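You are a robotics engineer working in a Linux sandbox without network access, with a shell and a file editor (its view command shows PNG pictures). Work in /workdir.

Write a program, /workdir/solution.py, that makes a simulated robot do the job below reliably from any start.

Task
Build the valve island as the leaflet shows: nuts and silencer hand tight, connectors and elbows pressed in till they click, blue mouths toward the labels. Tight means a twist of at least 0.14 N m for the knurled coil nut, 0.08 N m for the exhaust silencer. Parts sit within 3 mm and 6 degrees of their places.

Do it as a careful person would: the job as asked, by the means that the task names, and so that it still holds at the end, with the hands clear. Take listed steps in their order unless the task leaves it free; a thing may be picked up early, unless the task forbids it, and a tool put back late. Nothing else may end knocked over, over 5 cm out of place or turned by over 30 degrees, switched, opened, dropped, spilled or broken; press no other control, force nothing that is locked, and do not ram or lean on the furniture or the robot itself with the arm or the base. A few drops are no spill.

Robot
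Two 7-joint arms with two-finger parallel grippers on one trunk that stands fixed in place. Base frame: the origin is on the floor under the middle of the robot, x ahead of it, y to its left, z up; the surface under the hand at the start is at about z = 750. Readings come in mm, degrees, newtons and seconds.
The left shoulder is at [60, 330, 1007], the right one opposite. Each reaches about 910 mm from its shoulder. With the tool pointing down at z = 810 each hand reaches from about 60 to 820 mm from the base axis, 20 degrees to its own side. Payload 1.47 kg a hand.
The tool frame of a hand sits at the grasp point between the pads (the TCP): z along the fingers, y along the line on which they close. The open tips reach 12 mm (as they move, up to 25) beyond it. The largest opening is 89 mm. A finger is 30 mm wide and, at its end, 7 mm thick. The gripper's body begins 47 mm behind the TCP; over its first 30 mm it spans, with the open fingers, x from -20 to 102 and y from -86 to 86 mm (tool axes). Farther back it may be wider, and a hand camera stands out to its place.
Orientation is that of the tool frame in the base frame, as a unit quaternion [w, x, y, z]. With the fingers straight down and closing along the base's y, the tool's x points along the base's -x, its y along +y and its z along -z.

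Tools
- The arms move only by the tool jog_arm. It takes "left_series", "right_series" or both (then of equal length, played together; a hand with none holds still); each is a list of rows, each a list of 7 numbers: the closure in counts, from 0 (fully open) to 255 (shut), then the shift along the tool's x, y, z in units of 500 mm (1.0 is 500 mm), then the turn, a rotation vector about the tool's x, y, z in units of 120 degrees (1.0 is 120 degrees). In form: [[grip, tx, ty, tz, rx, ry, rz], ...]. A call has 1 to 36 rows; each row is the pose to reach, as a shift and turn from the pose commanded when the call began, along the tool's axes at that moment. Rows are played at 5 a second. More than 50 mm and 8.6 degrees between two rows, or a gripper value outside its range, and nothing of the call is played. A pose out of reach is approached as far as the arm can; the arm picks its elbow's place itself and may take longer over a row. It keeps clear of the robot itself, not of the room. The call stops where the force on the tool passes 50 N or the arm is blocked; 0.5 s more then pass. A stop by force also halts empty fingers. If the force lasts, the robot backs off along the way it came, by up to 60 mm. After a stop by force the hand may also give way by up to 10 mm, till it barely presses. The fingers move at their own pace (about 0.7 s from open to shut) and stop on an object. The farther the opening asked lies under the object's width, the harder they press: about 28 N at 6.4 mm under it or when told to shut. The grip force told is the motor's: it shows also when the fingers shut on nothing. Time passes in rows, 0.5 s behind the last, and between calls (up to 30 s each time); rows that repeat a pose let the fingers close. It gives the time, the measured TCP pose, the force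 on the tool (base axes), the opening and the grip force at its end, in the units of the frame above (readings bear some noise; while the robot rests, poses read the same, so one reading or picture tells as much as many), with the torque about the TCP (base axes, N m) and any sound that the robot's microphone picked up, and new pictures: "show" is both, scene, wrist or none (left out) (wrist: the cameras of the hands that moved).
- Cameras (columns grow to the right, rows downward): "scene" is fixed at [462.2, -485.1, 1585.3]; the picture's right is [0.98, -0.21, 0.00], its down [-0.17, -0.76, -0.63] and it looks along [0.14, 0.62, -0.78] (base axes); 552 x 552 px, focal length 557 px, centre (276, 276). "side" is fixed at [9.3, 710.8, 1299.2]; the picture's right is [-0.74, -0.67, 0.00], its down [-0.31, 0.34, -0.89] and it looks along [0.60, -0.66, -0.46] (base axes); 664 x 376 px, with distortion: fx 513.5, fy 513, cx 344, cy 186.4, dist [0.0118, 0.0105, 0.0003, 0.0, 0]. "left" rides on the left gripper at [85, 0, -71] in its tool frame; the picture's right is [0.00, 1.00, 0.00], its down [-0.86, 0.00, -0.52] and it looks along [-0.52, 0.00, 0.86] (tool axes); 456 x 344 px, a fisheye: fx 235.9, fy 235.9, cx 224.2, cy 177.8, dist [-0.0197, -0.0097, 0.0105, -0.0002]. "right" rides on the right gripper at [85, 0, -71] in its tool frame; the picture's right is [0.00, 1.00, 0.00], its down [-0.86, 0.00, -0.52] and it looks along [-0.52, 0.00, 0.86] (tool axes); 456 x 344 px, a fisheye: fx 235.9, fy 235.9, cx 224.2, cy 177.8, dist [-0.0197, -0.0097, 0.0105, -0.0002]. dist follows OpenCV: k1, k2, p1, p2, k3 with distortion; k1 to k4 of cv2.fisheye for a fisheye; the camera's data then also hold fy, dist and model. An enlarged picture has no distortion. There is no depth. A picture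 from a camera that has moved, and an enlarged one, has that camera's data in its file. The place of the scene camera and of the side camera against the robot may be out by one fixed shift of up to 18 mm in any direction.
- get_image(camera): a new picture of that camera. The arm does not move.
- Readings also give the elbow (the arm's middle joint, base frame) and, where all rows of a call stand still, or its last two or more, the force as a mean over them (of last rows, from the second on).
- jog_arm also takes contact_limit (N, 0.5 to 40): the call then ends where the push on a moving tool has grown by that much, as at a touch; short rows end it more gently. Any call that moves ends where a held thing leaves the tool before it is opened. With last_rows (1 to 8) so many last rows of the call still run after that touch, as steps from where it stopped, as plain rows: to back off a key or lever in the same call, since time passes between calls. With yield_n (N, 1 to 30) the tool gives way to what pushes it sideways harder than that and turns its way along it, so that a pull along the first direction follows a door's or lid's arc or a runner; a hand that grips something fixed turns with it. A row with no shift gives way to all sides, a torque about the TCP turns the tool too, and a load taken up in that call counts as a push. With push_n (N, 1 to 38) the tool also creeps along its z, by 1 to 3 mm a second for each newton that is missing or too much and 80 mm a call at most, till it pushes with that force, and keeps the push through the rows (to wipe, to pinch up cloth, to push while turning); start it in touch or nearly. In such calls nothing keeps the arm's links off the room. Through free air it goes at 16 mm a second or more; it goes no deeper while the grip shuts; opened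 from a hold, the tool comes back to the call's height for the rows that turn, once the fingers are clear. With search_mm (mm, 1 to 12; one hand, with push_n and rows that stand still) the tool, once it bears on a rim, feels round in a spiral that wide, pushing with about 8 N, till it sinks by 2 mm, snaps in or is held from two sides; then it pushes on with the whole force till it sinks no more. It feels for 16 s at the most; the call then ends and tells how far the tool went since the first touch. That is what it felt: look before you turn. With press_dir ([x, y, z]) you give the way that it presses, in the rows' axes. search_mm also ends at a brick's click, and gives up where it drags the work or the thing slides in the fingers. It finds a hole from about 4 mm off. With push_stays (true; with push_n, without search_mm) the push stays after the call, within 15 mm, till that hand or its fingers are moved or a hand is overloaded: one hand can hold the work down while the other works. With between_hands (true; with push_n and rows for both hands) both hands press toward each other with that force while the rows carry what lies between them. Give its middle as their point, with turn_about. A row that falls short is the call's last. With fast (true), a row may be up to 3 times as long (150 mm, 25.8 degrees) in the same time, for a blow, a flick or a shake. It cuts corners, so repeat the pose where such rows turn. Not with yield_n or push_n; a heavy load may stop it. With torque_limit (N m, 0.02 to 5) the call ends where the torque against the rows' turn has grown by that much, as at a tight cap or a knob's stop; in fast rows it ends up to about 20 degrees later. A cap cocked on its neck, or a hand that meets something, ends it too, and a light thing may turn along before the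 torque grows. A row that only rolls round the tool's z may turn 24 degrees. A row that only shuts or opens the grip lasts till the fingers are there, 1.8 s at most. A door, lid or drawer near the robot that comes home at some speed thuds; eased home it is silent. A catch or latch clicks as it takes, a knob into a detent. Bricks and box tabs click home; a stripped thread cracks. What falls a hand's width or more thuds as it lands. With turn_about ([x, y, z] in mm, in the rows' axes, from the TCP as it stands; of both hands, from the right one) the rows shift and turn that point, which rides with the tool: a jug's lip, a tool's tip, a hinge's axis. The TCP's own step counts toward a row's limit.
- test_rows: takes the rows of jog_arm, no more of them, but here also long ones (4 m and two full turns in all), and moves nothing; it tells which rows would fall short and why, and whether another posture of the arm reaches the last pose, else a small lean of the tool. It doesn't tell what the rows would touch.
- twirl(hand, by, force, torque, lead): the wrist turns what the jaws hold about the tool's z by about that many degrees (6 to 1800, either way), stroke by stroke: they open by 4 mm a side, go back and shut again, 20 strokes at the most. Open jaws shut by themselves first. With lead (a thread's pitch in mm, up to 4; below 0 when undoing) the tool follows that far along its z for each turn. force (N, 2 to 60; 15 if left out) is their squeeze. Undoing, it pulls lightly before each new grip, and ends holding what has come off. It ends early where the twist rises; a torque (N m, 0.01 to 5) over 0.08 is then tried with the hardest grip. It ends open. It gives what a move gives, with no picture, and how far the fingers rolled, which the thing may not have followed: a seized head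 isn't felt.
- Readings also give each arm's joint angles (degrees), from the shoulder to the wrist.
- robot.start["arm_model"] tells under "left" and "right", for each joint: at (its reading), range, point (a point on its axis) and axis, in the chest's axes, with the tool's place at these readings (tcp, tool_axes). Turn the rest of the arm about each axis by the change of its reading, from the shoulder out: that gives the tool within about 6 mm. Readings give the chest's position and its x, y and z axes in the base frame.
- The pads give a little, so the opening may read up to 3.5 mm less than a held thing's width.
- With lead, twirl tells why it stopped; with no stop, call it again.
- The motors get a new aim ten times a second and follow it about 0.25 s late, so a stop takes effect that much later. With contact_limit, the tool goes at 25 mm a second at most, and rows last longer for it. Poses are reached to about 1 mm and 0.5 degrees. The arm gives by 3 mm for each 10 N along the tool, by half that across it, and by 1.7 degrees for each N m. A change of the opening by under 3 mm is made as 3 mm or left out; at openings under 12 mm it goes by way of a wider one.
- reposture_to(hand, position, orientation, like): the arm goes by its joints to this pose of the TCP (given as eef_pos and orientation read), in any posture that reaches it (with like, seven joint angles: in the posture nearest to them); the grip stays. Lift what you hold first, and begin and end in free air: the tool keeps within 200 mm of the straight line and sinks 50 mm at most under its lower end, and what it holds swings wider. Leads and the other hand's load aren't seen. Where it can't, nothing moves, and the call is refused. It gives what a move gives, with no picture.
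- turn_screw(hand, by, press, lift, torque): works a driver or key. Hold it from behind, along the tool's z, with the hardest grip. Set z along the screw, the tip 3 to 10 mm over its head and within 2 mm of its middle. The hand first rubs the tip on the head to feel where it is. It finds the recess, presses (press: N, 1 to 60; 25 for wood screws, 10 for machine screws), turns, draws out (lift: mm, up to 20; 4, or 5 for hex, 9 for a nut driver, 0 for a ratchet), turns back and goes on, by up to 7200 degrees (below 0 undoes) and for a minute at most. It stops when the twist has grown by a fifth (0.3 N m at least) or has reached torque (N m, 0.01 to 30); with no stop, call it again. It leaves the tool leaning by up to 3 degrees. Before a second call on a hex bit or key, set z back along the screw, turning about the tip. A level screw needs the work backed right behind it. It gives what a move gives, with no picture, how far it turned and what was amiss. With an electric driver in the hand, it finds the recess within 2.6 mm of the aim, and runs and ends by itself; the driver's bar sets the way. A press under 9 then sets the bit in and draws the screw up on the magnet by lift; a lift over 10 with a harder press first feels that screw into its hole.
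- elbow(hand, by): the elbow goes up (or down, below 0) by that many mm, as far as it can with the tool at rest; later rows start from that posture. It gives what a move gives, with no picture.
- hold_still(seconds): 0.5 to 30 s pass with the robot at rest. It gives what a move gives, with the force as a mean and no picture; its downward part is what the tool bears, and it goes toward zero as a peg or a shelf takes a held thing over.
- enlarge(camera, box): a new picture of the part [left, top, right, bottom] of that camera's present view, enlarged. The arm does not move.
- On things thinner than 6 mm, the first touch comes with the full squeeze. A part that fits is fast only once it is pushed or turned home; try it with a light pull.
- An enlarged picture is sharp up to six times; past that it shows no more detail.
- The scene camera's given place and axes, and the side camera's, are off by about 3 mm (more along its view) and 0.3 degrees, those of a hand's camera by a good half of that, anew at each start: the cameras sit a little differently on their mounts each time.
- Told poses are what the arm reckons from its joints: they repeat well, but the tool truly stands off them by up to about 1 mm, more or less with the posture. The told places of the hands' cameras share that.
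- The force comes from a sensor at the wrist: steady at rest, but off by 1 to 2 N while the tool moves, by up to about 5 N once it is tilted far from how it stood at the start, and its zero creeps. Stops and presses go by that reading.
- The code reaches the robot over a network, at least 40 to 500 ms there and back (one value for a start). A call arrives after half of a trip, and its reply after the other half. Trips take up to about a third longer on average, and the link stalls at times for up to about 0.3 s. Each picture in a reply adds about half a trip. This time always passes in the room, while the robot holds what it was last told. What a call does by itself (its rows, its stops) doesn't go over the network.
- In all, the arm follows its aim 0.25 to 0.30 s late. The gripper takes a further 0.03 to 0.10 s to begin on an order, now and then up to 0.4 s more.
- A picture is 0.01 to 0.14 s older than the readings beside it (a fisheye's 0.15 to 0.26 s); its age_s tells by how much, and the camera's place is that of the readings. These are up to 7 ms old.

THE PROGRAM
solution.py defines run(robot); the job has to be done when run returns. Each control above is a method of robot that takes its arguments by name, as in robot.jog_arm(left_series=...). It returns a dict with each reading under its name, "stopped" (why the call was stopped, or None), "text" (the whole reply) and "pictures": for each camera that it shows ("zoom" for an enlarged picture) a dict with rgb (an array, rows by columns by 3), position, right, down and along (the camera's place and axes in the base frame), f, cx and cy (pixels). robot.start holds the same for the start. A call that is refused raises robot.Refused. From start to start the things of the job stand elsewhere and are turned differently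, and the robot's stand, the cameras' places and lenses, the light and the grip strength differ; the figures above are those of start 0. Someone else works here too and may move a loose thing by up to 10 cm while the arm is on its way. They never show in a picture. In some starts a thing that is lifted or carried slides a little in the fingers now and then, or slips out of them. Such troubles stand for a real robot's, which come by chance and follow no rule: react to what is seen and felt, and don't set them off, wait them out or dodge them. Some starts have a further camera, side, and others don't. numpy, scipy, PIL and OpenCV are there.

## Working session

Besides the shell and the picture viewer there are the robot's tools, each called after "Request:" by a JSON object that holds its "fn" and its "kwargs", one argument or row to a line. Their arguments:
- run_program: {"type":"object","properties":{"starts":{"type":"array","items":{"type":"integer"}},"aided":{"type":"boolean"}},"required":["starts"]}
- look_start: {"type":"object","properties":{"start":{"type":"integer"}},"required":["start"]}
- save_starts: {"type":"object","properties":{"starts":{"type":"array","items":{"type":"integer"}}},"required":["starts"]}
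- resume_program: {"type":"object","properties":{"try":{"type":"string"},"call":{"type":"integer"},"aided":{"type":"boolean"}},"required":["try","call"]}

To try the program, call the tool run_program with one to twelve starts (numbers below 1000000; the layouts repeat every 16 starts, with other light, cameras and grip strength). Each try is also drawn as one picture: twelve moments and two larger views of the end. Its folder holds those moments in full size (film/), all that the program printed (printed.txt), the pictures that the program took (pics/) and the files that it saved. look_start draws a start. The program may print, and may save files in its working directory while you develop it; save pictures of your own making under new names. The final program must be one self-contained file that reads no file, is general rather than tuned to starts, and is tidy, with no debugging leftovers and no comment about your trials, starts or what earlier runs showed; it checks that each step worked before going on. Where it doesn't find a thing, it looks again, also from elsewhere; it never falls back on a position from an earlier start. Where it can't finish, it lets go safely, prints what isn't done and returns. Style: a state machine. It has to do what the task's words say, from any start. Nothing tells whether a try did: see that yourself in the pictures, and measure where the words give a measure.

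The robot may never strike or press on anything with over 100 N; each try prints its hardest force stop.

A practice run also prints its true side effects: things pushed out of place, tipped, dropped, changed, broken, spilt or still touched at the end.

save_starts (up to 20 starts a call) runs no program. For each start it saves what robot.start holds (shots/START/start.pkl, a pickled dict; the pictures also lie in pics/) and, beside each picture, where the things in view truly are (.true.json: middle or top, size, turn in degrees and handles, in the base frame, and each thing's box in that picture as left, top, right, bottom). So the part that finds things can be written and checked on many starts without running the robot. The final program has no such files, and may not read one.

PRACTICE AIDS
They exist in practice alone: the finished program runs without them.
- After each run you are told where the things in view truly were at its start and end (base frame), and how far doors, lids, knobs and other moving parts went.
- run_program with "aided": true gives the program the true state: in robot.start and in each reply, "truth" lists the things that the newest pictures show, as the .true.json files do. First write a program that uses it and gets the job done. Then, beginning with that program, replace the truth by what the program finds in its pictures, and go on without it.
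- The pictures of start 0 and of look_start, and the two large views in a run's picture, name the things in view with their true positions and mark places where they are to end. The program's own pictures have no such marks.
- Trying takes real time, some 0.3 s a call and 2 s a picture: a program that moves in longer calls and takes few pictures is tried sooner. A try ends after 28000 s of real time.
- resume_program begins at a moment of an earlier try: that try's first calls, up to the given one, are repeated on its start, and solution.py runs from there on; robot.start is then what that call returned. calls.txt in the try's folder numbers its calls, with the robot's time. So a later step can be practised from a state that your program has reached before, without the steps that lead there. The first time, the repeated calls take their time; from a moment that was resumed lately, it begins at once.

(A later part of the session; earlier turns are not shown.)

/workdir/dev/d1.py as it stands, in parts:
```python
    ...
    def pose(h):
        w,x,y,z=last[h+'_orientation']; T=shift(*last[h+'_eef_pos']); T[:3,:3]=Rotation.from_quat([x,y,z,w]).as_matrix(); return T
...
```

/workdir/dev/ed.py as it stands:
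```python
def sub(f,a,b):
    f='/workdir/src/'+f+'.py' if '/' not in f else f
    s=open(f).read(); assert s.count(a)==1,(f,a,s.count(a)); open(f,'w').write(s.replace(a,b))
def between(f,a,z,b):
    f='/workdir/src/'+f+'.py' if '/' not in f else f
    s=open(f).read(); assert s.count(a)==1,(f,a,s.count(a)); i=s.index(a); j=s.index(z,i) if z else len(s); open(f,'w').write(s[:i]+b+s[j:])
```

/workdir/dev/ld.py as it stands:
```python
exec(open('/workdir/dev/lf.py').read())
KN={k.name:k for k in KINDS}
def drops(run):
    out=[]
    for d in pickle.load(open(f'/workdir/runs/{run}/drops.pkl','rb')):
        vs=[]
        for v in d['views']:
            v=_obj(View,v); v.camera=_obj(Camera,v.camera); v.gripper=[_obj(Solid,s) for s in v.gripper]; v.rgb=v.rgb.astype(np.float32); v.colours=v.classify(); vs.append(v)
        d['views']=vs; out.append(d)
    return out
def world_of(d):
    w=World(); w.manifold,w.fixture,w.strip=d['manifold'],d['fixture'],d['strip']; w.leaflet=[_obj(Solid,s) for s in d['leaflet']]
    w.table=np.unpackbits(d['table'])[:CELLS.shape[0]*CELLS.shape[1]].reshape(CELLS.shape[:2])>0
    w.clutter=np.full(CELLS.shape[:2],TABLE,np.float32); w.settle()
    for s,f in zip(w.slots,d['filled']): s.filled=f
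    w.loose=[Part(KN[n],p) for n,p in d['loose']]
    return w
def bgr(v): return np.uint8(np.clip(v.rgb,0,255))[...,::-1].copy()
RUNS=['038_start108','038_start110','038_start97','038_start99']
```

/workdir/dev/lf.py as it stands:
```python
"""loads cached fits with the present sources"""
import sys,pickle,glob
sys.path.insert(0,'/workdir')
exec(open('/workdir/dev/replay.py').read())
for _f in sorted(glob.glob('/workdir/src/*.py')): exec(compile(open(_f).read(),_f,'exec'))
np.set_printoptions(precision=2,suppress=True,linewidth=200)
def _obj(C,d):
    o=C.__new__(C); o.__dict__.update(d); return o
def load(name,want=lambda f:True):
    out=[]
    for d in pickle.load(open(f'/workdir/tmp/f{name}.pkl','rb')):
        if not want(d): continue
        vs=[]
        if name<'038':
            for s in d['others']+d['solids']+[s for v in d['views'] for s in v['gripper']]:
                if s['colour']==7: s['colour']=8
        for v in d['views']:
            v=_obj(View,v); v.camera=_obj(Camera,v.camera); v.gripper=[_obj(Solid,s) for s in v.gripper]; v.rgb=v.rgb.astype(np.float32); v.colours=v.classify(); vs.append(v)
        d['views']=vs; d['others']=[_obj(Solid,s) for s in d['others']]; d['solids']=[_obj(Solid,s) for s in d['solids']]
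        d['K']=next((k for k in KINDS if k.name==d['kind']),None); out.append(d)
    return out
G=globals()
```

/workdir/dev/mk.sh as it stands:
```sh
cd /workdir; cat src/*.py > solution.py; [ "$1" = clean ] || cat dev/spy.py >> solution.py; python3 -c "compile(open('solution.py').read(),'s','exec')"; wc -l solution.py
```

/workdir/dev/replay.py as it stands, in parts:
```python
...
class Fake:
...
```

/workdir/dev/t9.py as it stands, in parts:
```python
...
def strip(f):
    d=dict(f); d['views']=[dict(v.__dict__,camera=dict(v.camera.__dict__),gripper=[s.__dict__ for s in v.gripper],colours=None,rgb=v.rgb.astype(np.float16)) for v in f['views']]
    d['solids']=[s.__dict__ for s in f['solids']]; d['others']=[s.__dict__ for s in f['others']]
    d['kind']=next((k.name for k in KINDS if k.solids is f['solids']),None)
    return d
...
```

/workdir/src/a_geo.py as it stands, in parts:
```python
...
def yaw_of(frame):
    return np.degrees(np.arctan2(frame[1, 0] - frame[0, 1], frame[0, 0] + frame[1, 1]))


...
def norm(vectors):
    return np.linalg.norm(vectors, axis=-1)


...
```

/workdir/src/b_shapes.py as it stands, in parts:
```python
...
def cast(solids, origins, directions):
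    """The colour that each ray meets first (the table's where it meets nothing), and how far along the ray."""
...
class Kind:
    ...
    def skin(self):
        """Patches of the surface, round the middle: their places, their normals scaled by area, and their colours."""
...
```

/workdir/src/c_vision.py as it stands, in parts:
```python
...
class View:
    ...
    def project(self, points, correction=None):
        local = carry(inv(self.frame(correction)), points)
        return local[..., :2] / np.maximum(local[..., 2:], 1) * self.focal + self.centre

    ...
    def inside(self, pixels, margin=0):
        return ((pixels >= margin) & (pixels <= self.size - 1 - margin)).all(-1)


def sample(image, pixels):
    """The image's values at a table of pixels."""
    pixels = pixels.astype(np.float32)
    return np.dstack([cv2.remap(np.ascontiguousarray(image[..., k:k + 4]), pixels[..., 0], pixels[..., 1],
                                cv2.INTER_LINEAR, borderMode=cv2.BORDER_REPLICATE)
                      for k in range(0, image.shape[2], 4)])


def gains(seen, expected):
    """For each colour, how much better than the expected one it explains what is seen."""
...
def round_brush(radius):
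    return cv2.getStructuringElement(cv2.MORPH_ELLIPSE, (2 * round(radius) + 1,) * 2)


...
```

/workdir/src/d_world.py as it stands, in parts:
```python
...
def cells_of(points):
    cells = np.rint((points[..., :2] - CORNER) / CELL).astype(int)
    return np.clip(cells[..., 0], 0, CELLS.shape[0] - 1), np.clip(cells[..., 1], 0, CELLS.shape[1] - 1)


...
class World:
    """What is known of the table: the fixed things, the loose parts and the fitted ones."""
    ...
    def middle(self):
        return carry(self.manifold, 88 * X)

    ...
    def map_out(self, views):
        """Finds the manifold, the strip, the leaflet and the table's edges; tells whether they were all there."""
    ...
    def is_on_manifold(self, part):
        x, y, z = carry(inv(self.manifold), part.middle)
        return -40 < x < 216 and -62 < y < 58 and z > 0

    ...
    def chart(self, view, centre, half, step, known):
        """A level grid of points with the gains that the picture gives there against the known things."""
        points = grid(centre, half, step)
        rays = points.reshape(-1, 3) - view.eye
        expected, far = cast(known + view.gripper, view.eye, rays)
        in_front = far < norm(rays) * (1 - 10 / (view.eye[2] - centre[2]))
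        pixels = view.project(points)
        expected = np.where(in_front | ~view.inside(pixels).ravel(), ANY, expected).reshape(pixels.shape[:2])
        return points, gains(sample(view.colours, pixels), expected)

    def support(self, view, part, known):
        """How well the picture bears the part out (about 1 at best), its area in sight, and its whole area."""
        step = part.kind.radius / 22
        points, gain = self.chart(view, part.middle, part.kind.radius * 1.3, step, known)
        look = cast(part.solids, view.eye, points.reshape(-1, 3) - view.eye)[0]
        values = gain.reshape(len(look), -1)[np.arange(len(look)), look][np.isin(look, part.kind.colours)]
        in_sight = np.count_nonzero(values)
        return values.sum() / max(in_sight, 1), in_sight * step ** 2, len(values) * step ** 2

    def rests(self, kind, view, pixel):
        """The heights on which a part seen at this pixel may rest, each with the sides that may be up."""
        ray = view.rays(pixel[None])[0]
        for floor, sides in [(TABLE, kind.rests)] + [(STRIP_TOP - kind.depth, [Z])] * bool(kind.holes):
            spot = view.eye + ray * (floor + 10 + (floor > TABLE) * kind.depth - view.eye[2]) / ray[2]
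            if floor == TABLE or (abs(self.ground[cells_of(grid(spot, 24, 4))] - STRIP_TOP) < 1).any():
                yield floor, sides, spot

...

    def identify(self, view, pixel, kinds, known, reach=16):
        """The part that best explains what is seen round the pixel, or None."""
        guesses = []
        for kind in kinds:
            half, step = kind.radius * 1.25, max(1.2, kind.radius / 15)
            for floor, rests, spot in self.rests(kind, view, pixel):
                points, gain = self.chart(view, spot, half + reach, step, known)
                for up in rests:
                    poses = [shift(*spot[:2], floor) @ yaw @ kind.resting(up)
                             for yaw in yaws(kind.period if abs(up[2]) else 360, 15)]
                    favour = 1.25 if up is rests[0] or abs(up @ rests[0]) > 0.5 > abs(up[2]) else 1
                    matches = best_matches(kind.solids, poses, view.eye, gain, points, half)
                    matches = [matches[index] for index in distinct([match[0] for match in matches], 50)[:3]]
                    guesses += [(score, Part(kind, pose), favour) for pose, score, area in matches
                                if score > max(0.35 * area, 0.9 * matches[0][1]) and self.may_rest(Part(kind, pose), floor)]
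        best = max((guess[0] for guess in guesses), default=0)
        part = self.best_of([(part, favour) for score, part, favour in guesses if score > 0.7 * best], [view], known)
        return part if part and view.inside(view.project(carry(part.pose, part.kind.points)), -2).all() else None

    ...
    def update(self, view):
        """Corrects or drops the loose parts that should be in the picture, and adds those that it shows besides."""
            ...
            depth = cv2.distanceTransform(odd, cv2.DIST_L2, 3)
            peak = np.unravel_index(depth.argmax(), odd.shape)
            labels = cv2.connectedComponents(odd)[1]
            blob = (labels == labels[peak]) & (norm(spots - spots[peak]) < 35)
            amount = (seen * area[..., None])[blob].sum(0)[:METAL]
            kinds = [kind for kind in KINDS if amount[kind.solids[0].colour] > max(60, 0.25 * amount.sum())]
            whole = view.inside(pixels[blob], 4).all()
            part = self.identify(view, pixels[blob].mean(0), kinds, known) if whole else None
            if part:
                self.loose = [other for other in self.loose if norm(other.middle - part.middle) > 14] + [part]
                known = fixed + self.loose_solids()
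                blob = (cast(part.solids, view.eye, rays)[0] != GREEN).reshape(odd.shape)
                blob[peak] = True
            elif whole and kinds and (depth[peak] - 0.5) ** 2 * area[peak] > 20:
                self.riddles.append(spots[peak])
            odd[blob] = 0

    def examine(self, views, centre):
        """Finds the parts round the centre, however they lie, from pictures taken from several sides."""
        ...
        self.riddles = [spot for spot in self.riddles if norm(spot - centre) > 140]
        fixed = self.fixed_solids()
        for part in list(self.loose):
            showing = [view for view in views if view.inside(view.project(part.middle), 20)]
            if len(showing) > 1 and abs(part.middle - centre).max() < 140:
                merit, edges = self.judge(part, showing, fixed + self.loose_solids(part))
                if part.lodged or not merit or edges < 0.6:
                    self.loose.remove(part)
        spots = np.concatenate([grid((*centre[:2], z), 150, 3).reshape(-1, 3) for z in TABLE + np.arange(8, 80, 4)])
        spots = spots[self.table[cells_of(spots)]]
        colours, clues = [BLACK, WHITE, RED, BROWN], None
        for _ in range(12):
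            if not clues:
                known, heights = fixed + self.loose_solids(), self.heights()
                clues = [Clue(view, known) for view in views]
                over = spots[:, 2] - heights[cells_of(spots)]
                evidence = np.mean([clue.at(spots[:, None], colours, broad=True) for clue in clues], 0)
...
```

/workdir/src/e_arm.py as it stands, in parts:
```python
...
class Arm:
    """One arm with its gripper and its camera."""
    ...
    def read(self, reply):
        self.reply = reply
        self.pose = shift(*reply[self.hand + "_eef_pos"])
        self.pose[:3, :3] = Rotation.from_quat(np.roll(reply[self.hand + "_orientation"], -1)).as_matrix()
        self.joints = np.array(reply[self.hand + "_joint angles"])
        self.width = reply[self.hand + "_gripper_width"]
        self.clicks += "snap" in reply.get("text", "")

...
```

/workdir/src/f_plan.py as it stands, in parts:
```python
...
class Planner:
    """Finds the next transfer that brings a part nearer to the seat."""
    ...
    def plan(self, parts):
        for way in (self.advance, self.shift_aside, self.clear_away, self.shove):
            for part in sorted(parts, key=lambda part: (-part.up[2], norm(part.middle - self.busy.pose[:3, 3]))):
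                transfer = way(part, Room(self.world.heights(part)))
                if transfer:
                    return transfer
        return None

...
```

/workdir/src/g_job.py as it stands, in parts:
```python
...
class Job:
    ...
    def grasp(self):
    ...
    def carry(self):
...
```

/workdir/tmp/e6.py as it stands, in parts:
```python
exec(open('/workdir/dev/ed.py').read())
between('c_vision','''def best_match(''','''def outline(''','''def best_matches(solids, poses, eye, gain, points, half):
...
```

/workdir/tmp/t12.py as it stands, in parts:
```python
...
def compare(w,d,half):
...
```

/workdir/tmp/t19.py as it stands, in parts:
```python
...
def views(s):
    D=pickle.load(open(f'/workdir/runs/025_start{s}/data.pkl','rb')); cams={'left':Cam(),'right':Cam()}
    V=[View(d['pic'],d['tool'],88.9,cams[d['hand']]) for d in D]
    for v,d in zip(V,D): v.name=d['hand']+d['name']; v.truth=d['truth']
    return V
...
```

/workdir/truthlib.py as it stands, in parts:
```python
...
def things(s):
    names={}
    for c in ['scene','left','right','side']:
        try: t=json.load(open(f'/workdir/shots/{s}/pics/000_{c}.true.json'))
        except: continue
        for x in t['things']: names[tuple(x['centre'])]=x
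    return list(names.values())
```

View /workdir/tmp/o.png

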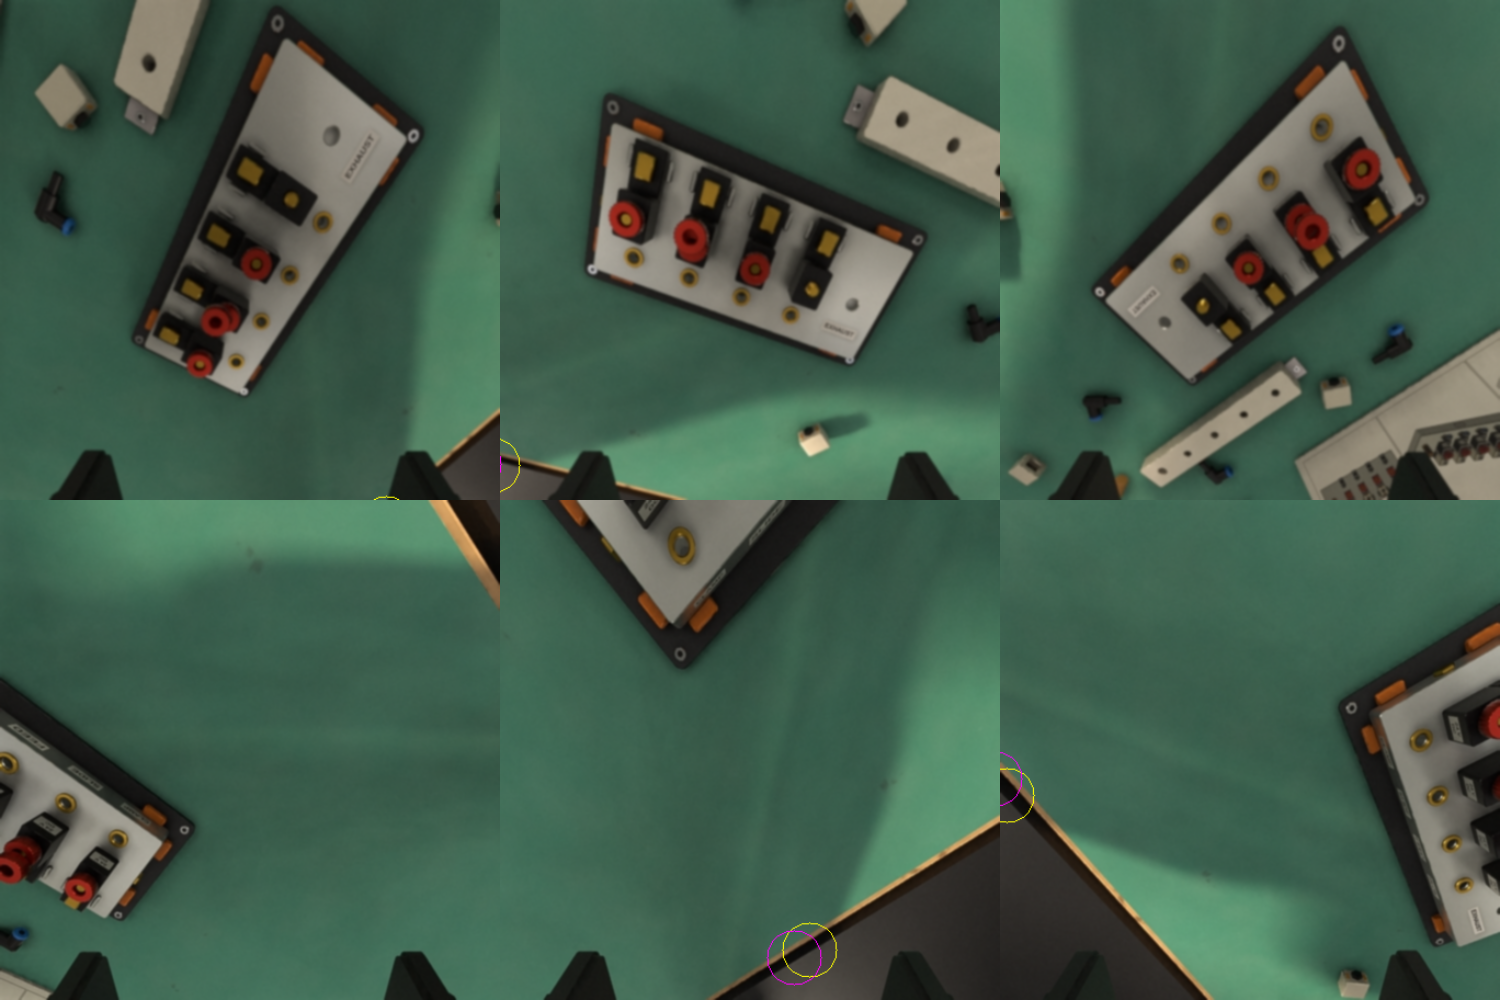

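```bash
cd /workdir; cat > tmp/t43.py <<'E'
exec(open('/workdir/tmp/t12.py').read().split("if __name__")[0])
cv2.setNumThreads(1)
import io,contextlib
for r in sys.argv[1:]:
    D=drops(r); D=[d for d in D if d['half']==160]
    for d in D[-3:]:
        w=world_of(d); w.loose=[]; t0=time.time()
        w.examine(d['views'],d['point'])
        s=io.StringIO()
        with contextlib.redirect_stdout(s): compare(w,d,135)
        L=s.getvalue().split('\n')
        print(r,'%.0fs'%(time.time()-t0),len(L)-1,'parts;',[l.strip() for l in L if 'BAD' in l or 'MISSED' in l or 'FALSE' in l],'far',[(p.kind.name,p.middle.round().tolist()) for p in w.loose if p.lodged and norm((p.middle-d['point'])[:2])>135],flush=True)
E
(python3 tmp/t43.py 038_start108 038_start110 > tmp/a1.txt 2>&1 &) ; python3 tmp/t43.py 038_start97 038_start99 > tmp/a2.txt 2>&1; sleep 20; cat tmp/a1.txt tmp/a2.txt
```

```text
038_start108 41s 4 parts; [] far []
038_start108 52s 5 parts; [] far []
038_start108 60s 6 parts; [] far []
038_start110 63s 5 parts; [] far [('elbow', [421.0, -157.0, 770.0])]
038_start97 38s 5 parts; ['nut       [545. -54. 794.] err [ 0.  -0.6 -2.2] tilt 131 vs 18 lodged BAD'] far []
038_start97 36s 5 parts; ['nut       [545. -54. 794.] err [-0.1 -0.4 -1.4] tilt 131 vs 17 lodged BAD'] far []
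038_start97 52s 6 parts; ['nut       [545. -54. 794.] err [ 0.5 -1.4 -1.8] tilt 131 vs 34 lodged BAD'] far []
038_start99 21s 2 parts; ['nut       [621. -54. 788.] err [-0.7  0.1  0.5] tilt 180 vs 0 lodged BAD'] far []
038_start99 37s 3 parts; ['nut       [621. -54. 788.] err [-0.7  0.5  0.5] tilt 180 vs 0 lodged BAD'] far []
038_start99 48s 5 parts; ['nut       [617. -59. 788.] err [-0.7  0.2  0.5] tilt 180 vs 0 lodged BAD'] far []
```

```bash
cd /workdir; sleep 100; cat tmp/a1.txt; cat > tmp/e1.py <<'E'
exec(open('/workdir/dev/ed.py').read())
sub('d_world','''        """A level grid of points with the gains that the picture gives there against the known things."""''','''        """A level grid of points, the gains that the picture gives there against the known things, and their colours."""''')
sub('d_world','''        return points, gains(sample(view.colours, pixels), expected)
''','''        return points, gains(sample(view.colours, pixels), expected), expected
''')
sub('d_world','''        points, gain = self.chart(view, part.middle, part.kind.radius * 1.3, step, known)
        look = cast(part.solids, view.eye, points.reshape(-1, 3) - view.eye)[0]
        values = gain.reshape(len(look), -1)[np.arange(len(look)), look][np.isin(look, part.kind.colours)]
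''','''        points, gain, expected = self.chart(view, part.middle, part.kind.radius * 1.3, step, known)
        look = cast(part.solids, view.eye, points.reshape(-1, 3) - view.eye)[0].reshape(expected.shape)
        values = np.take_along_axis(gain, look[..., None], -1)[..., 0] * (look != expected)
        values = values[np.isin(look, part.kind.colours)]
''')
sub('d_world','''points, gain = self.chart(view, spot, half + reach, step, known)''','''points, gain, _ = self.chart(view, spot, half + reach, step, known)''')
sub('d_world','np.arange(8, 80, 4)','np.arange(8, 96, 4)')
sub('d_world','''    def identify(self''','''    def is_borne(self, part, heights):
        """Whether the part is over the table and lies on something."""
        points = carry(part.pose, part.kind.middle + part.kind.skin[0])
        gaps = points[:, 2] - cv2.dilate(heights, round_brush(2))[cells_of(points)]
        return self.table[cells_of(part.middle)] and gaps.min() < 8

    def identify(self''')
sub('d_world','''            if part:
                self.loose.append(part)
                clues = None''','''            if part and self.is_borne(part, heights):
                self.loose.append(part)
                clues = None''')
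E
python3 tmp/e1.py; (python3 tmp/t43.py 038_start108 038_start110 > tmp/b1.txt 2>&1 &) ; python3 tmp/t43.py 042_start136 038_start97 038_start99 > tmp/b2.txt 2>&1; cat tmp/b1.txt tmp/b2.txt
```

```text
038_start108 41s 4 parts; [] far []
038_start108 52s 5 parts; [] far []
038_start108 60s 6 parts; [] far []
038_start110 63s 5 parts; [] far [('elbow', [421.0, -157.0, 770.0])]
038_start110 52s 6 parts; [] far [('elbow', [420.0, -157.0, 770.0])]
038_start110 52s 7 parts; [] far [('elbow', [414.0, -162.0, 756.0])]
038_start108 39s 4 parts; [] far []
038_start108 46s 5 parts; [] far []
038_start108 51s 6 parts; [] far []
038_start110 58s 5 parts; [] far [('elbow', [421.0, -157.0, 770.0])]
042_start136 13s 4 parts; ['MISSED nut [512. -33. 818.] 0', 'MISSED nut [512.  12. 818.] 0', 'MISSED nut [512. -78. 818.] 0'] far []
042_start136 11s 0 parts; [] far []
042_start136 11s 4 parts; ['nut       [512. -33. 818.] err [ 8.2  0.8 11.9] tilt 0 vs 7 lodged BAD', 'MISSED nut [512.  12. 818.] 0', 'MISSED nut [512. -78. 818.] 0'] far []
038_start97 36s 5 parts; ['nut       [545. -54. 794.] err [ 0.  -0.6 -1.9] tilt 131 vs 18 lodged BAD', 'connector [427. -68. 764.] err [ 3.2 -3.1 -0.6] tilt 90 vs 90  BAD'] far []
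038_start97 30s 5 parts; ['nut       [545. -54. 794.] err [ 0.  -0.5 -1.8] tilt 131 vs 18 lodged BAD'] far []
038_start97 41s 6 parts; ['nut       [545. -54. 794.] err [ 0.2 -0.4 -2.3] tilt 131 vs 19 lodged BAD'] far []
038_start99 20s 2 parts; ['nut       [621. -54. 788.] err [-0.6  0.1  0.5] tilt 180 vs 0 lodged BAD'] far []
038_start99 30s 3 parts; ['nut       [621. -54. 788.] err [-0.7  0.6  0.5] tilt 180 vs 0 lodged BAD'] far []
038_start99 43s 5 parts; ['nut       [617. -59. 788.] err [-0.7  0.2  0.5] tilt 180 vs 0 lodged BAD'] far []
```

```bash
cd /workdir; cat tmp/b1.txt | tail -2; cat > tmp/t44.py <<'E'
exec(open('/workdir/tmp/t12.py').read().split("if __name__")[0])
for d in drops('042_start136')[::2]:
    w=world_of(d); w.examine(d['views'],d['point'])
    R=Fake('/workdir/runs/042_start136',10); arms=[Arm(R,h) for h in('left','right')]
    P=[p for p in w.loose if w.is_on_manifold(p)]; print([(p.kind.name,p.middle,p.pose[2,:3],p.lodged) for p in P])
    t=Planner(w,arms,arms[1],w.manifold@w.slots[7].seat,[]).plan(P)
    print(t.place,t.pick[:3,3],t.pick[:3,2],t.grasp.penalty,t.grasp.width,t.grasp.opening,t.goal[:3,3])
E
python3 tmp/t44.py
cat > tmp/t45.py <<'E'
exec(open('/workdir/tmp/t19.py').read().split("if __name__")[0])
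for s in map(int,sys.argv[1:]):
    V=views(s); S=[v for v in V if 's' in v.name[-3:]]; w=World(); t0=time.time(); ok=w.map_out(S)
    for v in S: w.update(v)
    T={}
    for v in V:
        for t in v.truth: T[t['name']]=t
    bad=[]; miss=[n for n,t in T.items() if not any(p.kind.name in n.split()[-1] and norm(np.array(t['centre'])-p.middle)<14 for p in w.loose)]
    for p in w.loose:
        if (p.up!=p.kind.rests[0]).any() and (p.up!=-p.kind.rests[0]).any(): bad.append((p.kind.name,p.middle.round().tolist(),round(p.edges,2)))
    print(s,ok,len(w.loose),len(T),'%.0fs'%(time.time()-t0),'miss',miss,'bad',bad,'riddles',[r[:2].round().astype(int).tolist() for r in w.riddles],flush=True)
E
ls -d runs/025_*
```

```text
038_start110 58s 5 parts; [] far [('elbow', [421.0, -157.0, 770.0])]
038_start110 53s 6 parts; [] far [('elbow', [420.0, -157.0, 770.0])]
[('nut', array([520.27, -32.08, 830.75]), array([ 0.14, -0.01,  0.99]), True)]
table [519.41 -37.16 853.51] [ 0.04  0.22 -0.98] 84 21 29 [440. 140. 750.]
[('nut', array([520.21, -32.18, 830.33]), array([ 0.13, -0.07,  0.99]), True)]
table [519.76 -37.09 853.14] [ 0.02  0.21 -0.98] 84 21 29 [440. 140. 750.]
runs/025_start0
runs/025_start10
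runs/025_start11
runs/025_start12
runs/025_start13
runs/025_start14
runs/025_start2
runs/025_start4
runs/025_start5
runs/025_start7
runs/025_start8
runs/025_start9
```

```bash
cd /workdir; (python3 tmp/t45.py 0 2 4 5 7 8 > tmp/c1.txt 2>&1 &) ; python3 tmp/t45.py 9 10 11 12 13 14 > tmp/c2.txt 2>&1; sleep 10; cat tmp/c1.txt tmp/c2.txt; awk 'length>124{print FILENAME": "FNR": "length}' src/*.py
```

```text
0 True 17 4 30s miss [] bad [] riddles []
2 True 17 4 24s miss [] bad [] riddles [[465, -23], [465, 9], [465, 53], [465, 97], [464, 76]]
4 True 17 4 22s miss [] bad [] riddles [[455, 325]]
5 True 17 4 18s miss [] bad [] riddles []
7 True 17 4 20s miss [] bad [] riddles [[572, 88]]
8 True 17 4 22s miss [] bad [] riddles []
9 True 17 4 25s miss [] bad [] riddles []
10 True 17 4 29s miss [] bad [] riddles []
11 True 17 4 17s miss [] bad [] riddles [[658, -186], [724, 124]]
12 True 17 4 19s miss [] bad [('elbow', [723.0, 8.0, 776.0], 0.79)] riddles []
13 True 17 4 22s miss [] bad [] riddles []
14 True 17 4 23s miss [] bad [] riddles [[459, 193], [466, 96], [463, 1]]
```

```bash
cd /workdir; grep -A14 "^survey" runs/039_start124/log.txt | grep elbow | cut -c1-900; grep  "riddles" runs/039_start124/log.txt | cut -c1-900 | head -3; cat > tmp/t46.py <<'E'
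exec(open('/workdir/tmp/t19.py').read().split("if __name__")[0])
V=views(12); S=[v for v in V if 's' in v.name[-3:]]; w=World(); ok=w.map_out(S); ims=[]
for v in S:
    w.update(v)
    P=[p for p in w.loose if norm(p.middle-(723,8,770))<40]
    if v.inside(v.project(np.array([723,8,770.]))):
        print(v.name,[(p.kind.name,p.middle.round(),p.up,round(p.edges,2)) for p in P])
        q=v.project(np.array([723,8,770.])).astype(int); im=cv2.getRectSubPix(np.uint8(v.rgb.clip(0,255))[...,::-1].copy(),(130,130),(float(q[0]),float(q[1]))); ims.append(cv2.resize(im,(390,390)))
cv2.imwrite('tmp/o.png',np.hstack(ims)); print(w.strip[:3,3],yaw_of(w.strip))
E
python3 tmp/t46.py
```

```text
    [612.7 211.6 782. ] [ 730.  -111.3  772. ] [('connector', [431, 25, 761]), ('nut', [512, -21, 756]), ('connector', [538, -87, 761]), ('connector', [641, -71, 761]), ('connector', [618, -205, 761]), ('elbow', [724, 10, 776]), ('elbow', [680, -139, 757]), ('elbow', [501, 85, 757]), ('silencer', [775, 48, 758]), ('coil', [421, 127, 765]), ('coil', [429, 375, 765]), ('nut', [722, 134, 756]), ('elbow', [505, 247, 757]), ('coil', [710, 409, 765]), ('nut', [736, 335, 756]), ('coil', [576, 330, 765]), ('nut', [769, 244, 756])] riddles [[408.0, 107.0, 760.0]]
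    [612.7 211.6 782. ] [ 730.  -111.3  772. ] [('connector', [431, 25, 761]), ('nut', [512, -21, 756]), ('connector', [538, -87, 761]), ('connector', [641, -71, 761]), ('connector', [618, -205, 761]), ('elbow', [724, 10, 776]), ('elbow', [680, -139, 757]), ('elbow', [501, 85, 757]), ('silencer', [775, 48, 758]), ('coil', [421, 127, 765]), ('coil', [429, 375, 765]), ('nut', [722, 134, 756]), ('elbow', [505, 247, 757]), ('coil', [710, 409, 765]), ('nut', [736, 335, 756]), ('coil', [576, 330, 765]), ('nut', [769, 244, 756])] riddles [[408.0, 107.0, 760.0]]
    [611.2 212.  782. ] [729.5  58.2 772. ] [('connector', [430, 24, 761]), ('nut', [511, -22, 756]), ('connector', [537, -88, 761]), ('connector', [641, -71, 761]), ('connector', [619, -205, 761]), ('elbow', [724, 11, 776]), ('elbow', [680, -137, 757]), ('elbow', [499, 85, 757]), ('silencer', [773, 49, 758]), ('coil', [420, 126, 765]), ('coil', [429, 375, 765]), ('nut', [720, 136, 756]), ('elbow', [503, 247, 757]), ('coil', [708, 411, 765]), ('nut', [733, 335, 756]), ('coil', [573, 329, 765]), ('nut', [767, 245, 756])] riddles [[408.0, 107.0, 760.0]]
lefts1a []
lefts2a [('elbow', array([727.,  10., 776.]), array([0., 0., 1.]), 0.91)]
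rights1b [('elbow', array([727.,  10., 776.]), array([0., 0., 1.]), 0.91)]
rights2b [('elbow', array([723.,   8., 776.]), array([0., 0., 1.]), 0.79)]
[ 731.78 -111.27  772.  ] 89.74023574718585
```

View /workdir/tmp/o.png

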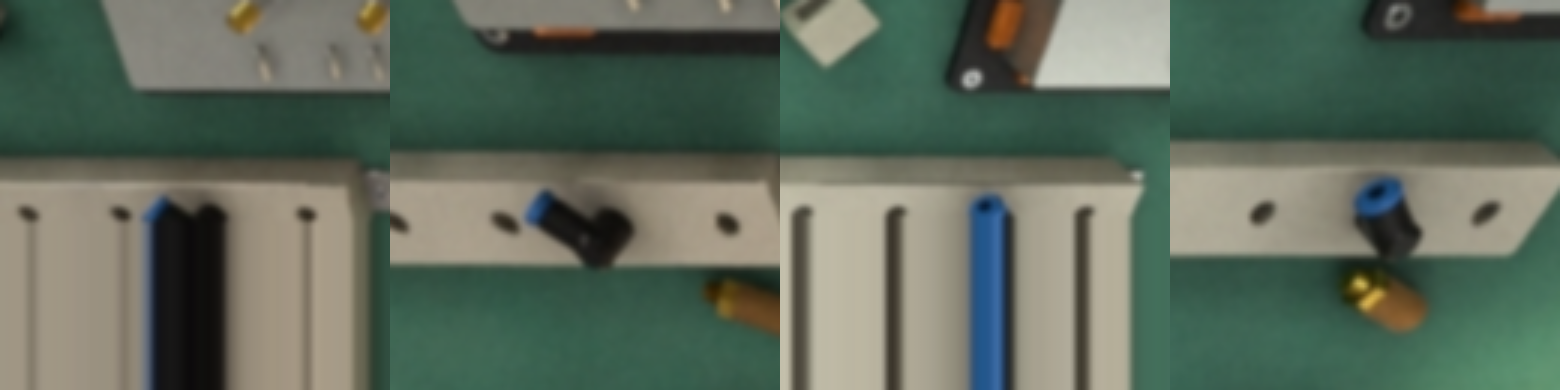

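```bash
cd /workdir; sh dev/mk.sh; tail -3 solution.py | cut -c1-120
```

```text
2014 solution.py
    try: JOB.run()
    except Exception: log(traceback.format_exc()); raise
    log(f'END t{SPY.time:.0f} cpu{time.process_time():.0f} calls {SPY.n} real { {k: round(v) for k, v in REAL.items()} }
```

Request:
{"fn": "run_program", "kwargs": {
  "starts": [165,166,168,162],
  "aided": false
}}

```text
start 165: the program ran to its end; ended at 1740 s after 942 calls; force stops 0; side effects: none; picture: runs/043_start165/film.png
truly, at the start (base frame, mm): valve coil middle [389.0, 166.0, 765.0], turned 57.0 degrees; valve coil middle [659.0, 245.0, 765.0], turned 148.0 degrees; valve coil middle [494.0, 256.0, 765.0], turned -95.0 degrees; valve coil middle [676.0, -55.0, 765.0], turned 162.0 degrees; knurled coil nut middle [404.0, 68.0, 756.0], turned -51.0 degrees; knurled coil nut middle [513.0, -164.0, 756.0], turned -70.0 degrees; knurled coil nut middle [538.0, 331.0, 756.0], turned -106.0 degrees; knurled coil nut middle [367.0, 268.0, 756.0], turned 15.0 degrees; coil connector middle [475.0, -327.0, 761.0], turned 161.0 degrees; coil connector middle [560.0, -198.0, 761.0], turned -83.0 degrees; coil connector middle [422.0, -178.0, 761.0], turned -159.0 degrees; coil connector middle [696.0, -174.0, 761.0], turned -145.0 degrees; air elbow middle [655.0, -337.0, 757.0], turned 82.0 degrees; air elbow middle [387.0, -245.0, 757.0], turned -51.0 degrees; air elbow middle [670.0, 77.0, 757.0], turned 81.0 degrees; air elbow middle [472.0, -251.0, 757.0], turned 68.0 degrees
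truly, at the end (base frame, mm): valve coil middle [527.0, 68.0, 797.0], turned -90.0 degrees; valve coil middle [528.0, 112.0, 797.0], turned -90.0 degrees; valve coil middle [528.0, 22.0, 797.0], turned -90.0 degrees; valve coil middle [527.0, -23.0, 797.0], turned -90.0 degrees; knurled coil nut middle [512.0, 67.0, 818.0], turned -63.0 degrees; knurled coil nut middle [512.0, 112.0, 818.0], turned -49.0 degrees; knurled coil nut middle [512.0, 22.0, 818.0], turned -87.0 degrees; knurled coil nut middle [512.0, -23.0, 818.0], turned -43.0 degrees; coil connector middle [543.0, -23.0, 807.0], turned -90.0 degrees; coil connector middle [543.0, 68.0, 807.0], turned 90.0 degrees; coil connector middle [544.0, 112.0, 808.0], turned 90.0 degrees; coil connector middle [544.0, 22.0, 808.0], turned 90.0 degrees; air elbow middle [473.0, -23.0, 789.0], turned -90.0 degrees; air elbow middle [473.0, 67.0, 789.0], turned -90.0 degrees; air elbow middle [473.0, 22.0, 789.0], turned -90.0 degrees; air elbow middle [473.0, 112.0, 789.0], turned -91.0 degrees
The valve island is built.

start 166: the program ran to its end; ended at 1570 s after 954 calls; force stops 0; side effects: none; picture: runs/043_start166/film.png
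truly, at the start (base frame, mm): valve coil middle [707.0, 233.0, 765.0], turned 31.0 degrees; valve coil middle [398.0, 377.0, 765.0], turned 133.0 degrees; valve coil middle [654.0, 416.0, 765.0], turned -92.0 degrees; valve coil middle [497.0, 321.0, 765.0], turned -67.0 degrees; knurled coil nut middle [396.0, 8.0, 756.0], turned 139.0 degrees; knurled coil nut middle [399.0, 180.0, 756.0], turned -107.0 degrees; knurled coil nut middle [647.0, 355.0, 756.0], turned 106.0 degrees; knurled coil nut middle [546.0, 381.0, 756.0], turned -36.0 degrees; coil connector middle [732.0, 27.0, 761.0], turned -96.0 degrees; coil connector middle [405.0, 82.0, 761.0], turned 114.0 degrees; coil connector middle [737.0, -258.0, 761.0], turned 137.0 degrees; coil connector middle [745.0, -82.0, 761.0], turned 171.0 degrees; air elbow middle [674.0, 147.0, 757.0], turned 94.0 degrees; air elbow middle [495.0, -176.0, 757.0], turned -135.0 degrees; air elbow middle [438.0, -249.0, 757.0], turned -2.0 degrees; air elbow middle [607.0, -147.0, 757.0], turned -162.0 degrees
truly, at the end (base frame, mm): valve coil middle [578.0, 162.0, 797.0], turned -90.0 degrees; valve coil middle [578.0, 73.0, 797.0], turned -90.0 degrees; valve coil middle [578.0, 27.0, 797.0], turned -91.0 degrees; valve coil middle [578.0, 117.0, 797.0], turned -90.0 degrees; knurled coil nut middle [563.0, 162.0, 818.0], turned 165.0 degrees; knurled coil nut middle [563.0, 117.0, 818.0], turned -86.0 degrees; knurled coil nut middle [563.0, 72.0, 818.0], turned 64.0 degrees; knurled coil nut middle [563.0, 27.0, 818.0], turned -80.0 degrees; coil connector middle [594.0, 117.0, 807.0], turned -90.0 degrees; coil connector middle [594.0, 162.0, 808.0], turned 90.0 degrees; coil connector middle [594.0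, 73.0, 807.0], turned -89.0 degrees; coil connector middle [594.0, 27.0, 807.0], turned -91.0 degrees; air elbow middle [523.0, 27.0, 789.0], turned -90.0 degrees; air elbow middle [523.0, 117.0, 789.0], turned -90.0 degrees; air elbow middle [523.0, 72.0, 789.0], turned -90.0 degrees; air elbow middle [523.0, 162.0, 789.0], turned -91.0 degrees
carry: the arm was stopped on its way
The valve island is built.

start 168: the program ran to its end; ended at 1836 s after 883 calls; force stops 0; side effects: none; picture: runs/043_start168/film.png
truly, at the start (base frame, mm): valve coil middle [353.0, -30.0, 765.0], turned -76.0 degrees; valve coil middle [494.0, 202.0, 765.0], turned 93.0 degrees; valve coil middle [664.0, 249.0, 765.0], turned -159.0 degrees; valve coil middle [399.0, 269.0, 765.0], turned 136.0 degrees; knurled coil nut middle [431.0, 85.0, 756.0], turned 18.0 degrees; knurled coil nut middle [373.0, -101.0, 756.0], turned 133.0 degrees; knurled coil nut middle [598.0, 94.0, 756.0], turned 126.0 degrees; knurled coil nut middle [367.0, 58.0, 756.0], turned -125.0 degrees; coil connector middle [528.0, -446.0, 761.0], turned -94.0 degrees; coil connector middle [350.0, -209.0, 761.0], turned 53.0 degrees; coil connector middle [673.0, -96.0, 761.0], turned 154.0 degrees; coil connector middle [768.0, -297.0, 761.0], turned 83.0 degrees; air elbow middle [677.0, -271.0, 757.0], turned -95.0 degrees; air elbow middle [666.0, -29.0, 757.0], turned -6.0 degrees; air elbow middle [531.0, -302.0, 757.0], turned 141.0 degrees; air elbow middle [308.0, -378.0, 757.0], turned -57.0 degrees
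truly, at the end (base frame, mm): valve coil middle [527.0, 12.0, 797.0], turned -90.0 degrees; valve coil middle [527.0, -33.0, 797.0], turned -90.0 degrees; valve coil middle [527.0, -78.0, 797.0], turned -90.0 degrees; valve coil middle [527.0, -123.0, 797.0], turned -90.0 degrees; knurled coil nut middle [512.0, -33.0, 818.0], turned -15.0 degrees; knurled coil nut middle [512.0, 12.0, 818.0], turned -170.0 degrees; knurled coil nut middle [512.0, -78.0, 818.0], turned 92.0 degrees; knurled coil nut middle [512.0, -123.0, 818.0], turned -163.0 degrees; coil connector middle [543.0, -33.0, 807.0], turned 90.0 degrees; coil connector middle [543.0, 12.0, 807.0], turned -90.0 degrees; coil connector middle [543.0, -78.0, 807.0], turned 90.0 degrees; coil connector middle [543.0, -123.0, 808.0], turned -90.0 degrees; air elbow middle [472.0, -123.0, 789.0], turned -91.0 degrees; air elbow middle [472.0, -78.0, 789.0], turned -90.0 degrees; air elbow middle [473.0, 12.0, 789.0], turned -90.0 degrees; air elbow middle [472.0, -33.0, 789.0], turned -91.0 degrees
The valve island is built.

start 162: the program ran to its end; ended at 1827 s after 962 calls; force stops 0; side effects: none; picture: runs/043_start162/film.png
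truly, at the start (base frame, mm): valve coil middle [277.0, 152.0, 765.0], turned -48.0 degrees; valve coil middle [445.0, 259.0, 765.0], turned -174.0 degrees; valve coil middle [615.0, 291.0, 765.0], turned 5.0 degrees; valve coil middle [549.0, 363.0, 765.0], turned -9.0 degrees; knurled coil nut middle [396.0, 174.0, 756.0], turned 155.0 degrees; knurled coil nut middle [364.0, 52.0, 756.0], turned 35.0 degrees; knurled coil nut middle [470.0, -141.0, 756.0], turned -129.0 degrees; knurled coil nut middle [666.0, 168.0, 756.0], turned 119.0 degrees; coil connector middle [678.0, 2.0, 761.0], turned -86.0 degrees; coil connector middle [253.0, -145.0, 761.0], turned -24.0 degrees; coil connector middle [546.0, -300.0, 761.0], turned -124.0 degrees; coil connector middle [665.0, -235.0, 761.0], turned 6.0 degrees; air elbow middle [668.0, 226.0, 757.0], turned -10.0 degrees; air elbow middle [620.0, -336.0, 757.0], turned 104.0 degrees; air elbow middle [384.0, -213.0, 757.0], turned -45.0 degrees; air elbow middle [521.0, -202.0, 757.0], turned 130.0 degrees
truly, at the end (base frame, mm): valve coil middle [527.0, 22.0, 797.0], turned -90.0 degrees; valve coil middle [527.0, 66.0, 797.0], turned -91.0 degrees; valve coil middle [527.0, 111.0, 797.0], turned -90.0 degrees; valve coil middle [527.0, -23.0, 797.0], turned -90.0 degrees; knurled coil nut middle [512.0, 66.0, 818.0], turned 179.0 degrees; knurled coil nut middle [512.0, 21.0, 818.0], turned 49.0 degrees; knurled coil nut middle [512.0, 111.0, 818.0], turned -80.0 degrees; knurled coil nut middle [512.0, -24.0, 818.0], turned 91.0 degrees; coil connector middle [543.0, 111.0, 807.0], turned -90.0 degrees; coil connector middle [543.0, 66.0, 808.0], turned 89.0 degrees; coil connector middle [543.0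, 21.0, 807.0], turned 90.0 degrees; coil connector middle [543.0, -23.0, 808.0], turned 90.0 degrees; air elbow middle [473.0, 66.0, 789.0], turned -90.0 degrees; air elbow middle [472.0, -24.0, 789.0], turned -90.0 degrees; air elbow middle [473.0, 111.0, 789.0], turned -90.0 degrees; air elbow middle [473.0, 22.0, 789.0], turned -91.0 degrees
carry: the arm was stopped on its way
The valve island is built.
```

```bash
cd /workdir; python3 dev/sum.py 043 | cut -c1-260 | head -80
```

```text
043_start162 ["END t1827 cpu90 calls 962 real {'reposture_to': 452, 'hold_still': 239, 'enlarge': 230, 'jog_arm': 2386, 'jog_arm+search': 173}"] The valve island is built.
    coil seat l0.1 l26.9>-0.1(-0.8,1.) r-0.8 l26.7>-0.2(-0.8,0.2) | nut seat l6.0 l6.6 l6.5 l6.0 | sile table 1 | sile hole r0.3 r0.3 | sile seat r3.8 | conn table 5 | conn seat l6.3 l6.6 r6.3 r5.7 | elbo hole r0.3 l0.1 r4.1>-3.4(-0.8,-1.3) r-0.2 | elbo seat r
    min support {'calibrate_came': 0.86, 'calibrate': 0.89, 'measure_hold': 0.61, 'measure_seat': 0.38, 'sits_well': 0.74, 'align': 0.94, 'review': 0.81} reach 32 grasp 32
    #438 SETBACK carry the arm was stopped on its way [silencer]
    #440 search t867 [silencer]
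043_start165 ["END t1740 cpu124 calls 942 real {'reposture_to': 430, 'hold_still': 188, 'enlarge': 188, 'jog_arm': 2229, 'jog_arm+search': 164}"] The valve island is built.
    coil seat l27.2>-0.4(-0.4,0.3) r-0.4 l-0.5 r27.0>0.2(-1.3,0.2) | coil table 1 | nut seat r6.3 r6.5 l5.7 l6.1 | nut table 1 | sile table 1 | sile hole r1.3 | sile seat r3.9 | conn table 6 | conn seat l5.6 r6.0 r7.8>6.0(-1.6,0.6) r5.5 | elbo hole l0.2 r0.1 r
    min support {'calibrate_came': 0.87, 'calibrate': 0.92, 'measure_hold': 0.6, 'measure_seat': 0.35, 'sits_well': 0.7, 'align': 0.95, 'review': 0.83} reach 33 grasp 33
    #773 #773 reposture_to REFUSED it found no way there; nothing moved [elbow]
    #895 #895 reposture_to REFUSED it found no way there; nothing moved [elbow]
043_start166 ["END t1570 cpu88 calls 954 real {'reposture_to': 391, 'hold_still': 197, 'enlarge': 190, 'jog_arm': 1951, 'jog_arm+search': 99}"] The valve island is built.
    coil seat l-0.2 l-0.4 l-0.0 l26.5>-0.4(1.2,-0.1) | nut seat l6.1 l5.6 l6.1 l5.9 | sile hole l1.1 r-0.1 | sile table 1 | sile seat r3.8 | conn table 5 | conn seat l5.7 l5.8 r6.1 r5.7 | elbo hole r0.5 r0.3 r0.6 r0.3 | elbo seat r14.8>1.2(-0.2,-0.3) r1.4 r14.
    min support {'calibrate_came': 0.87, 'calibrate': 0.9, 'measure_hold': 0.62, 'measure_seat': 0.41, 'sits_well': 0.69, 'align': 0.85, 'review': 0.82} reach 34 grasp 31
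    #428 SETBACK carry the arm was stopped on its way [silencer]
    #430 search t732 [silencer]
043_start168 ["END t1836 cpu92 calls 883 real {'reposture_to': 398, 'hold_still': 219, 'enlarge': 215, 'jog_arm': 2307, 'jog_arm+search': 22}"] The valve island is built.
    coil seat r-0.6 l26.6>0.0(-1.1,0.2) l-0.2 l-0.1 | nut seat l6.0 l5.8 l5.9 l5.9 | sile hole r-0.1 | sile seat r3.5 | conn table 6 | conn seat r5.9 r6.2 l5.8 r6.1 | elbo hole r-0.2 r0.0 r-0.0 r0.1 | elbo seat r1.3 r1.8 r1.7 r1.5 | elbo table 2
    min support {'calibrate_came': 0.85, 'calibrate': 0.9, 'measure_hold': 0.59, 'measure_seat': 0.36, 'sits_well': 0.69, 'align': 0.89, 'review': 0.8} reach 32 grasp 30
```

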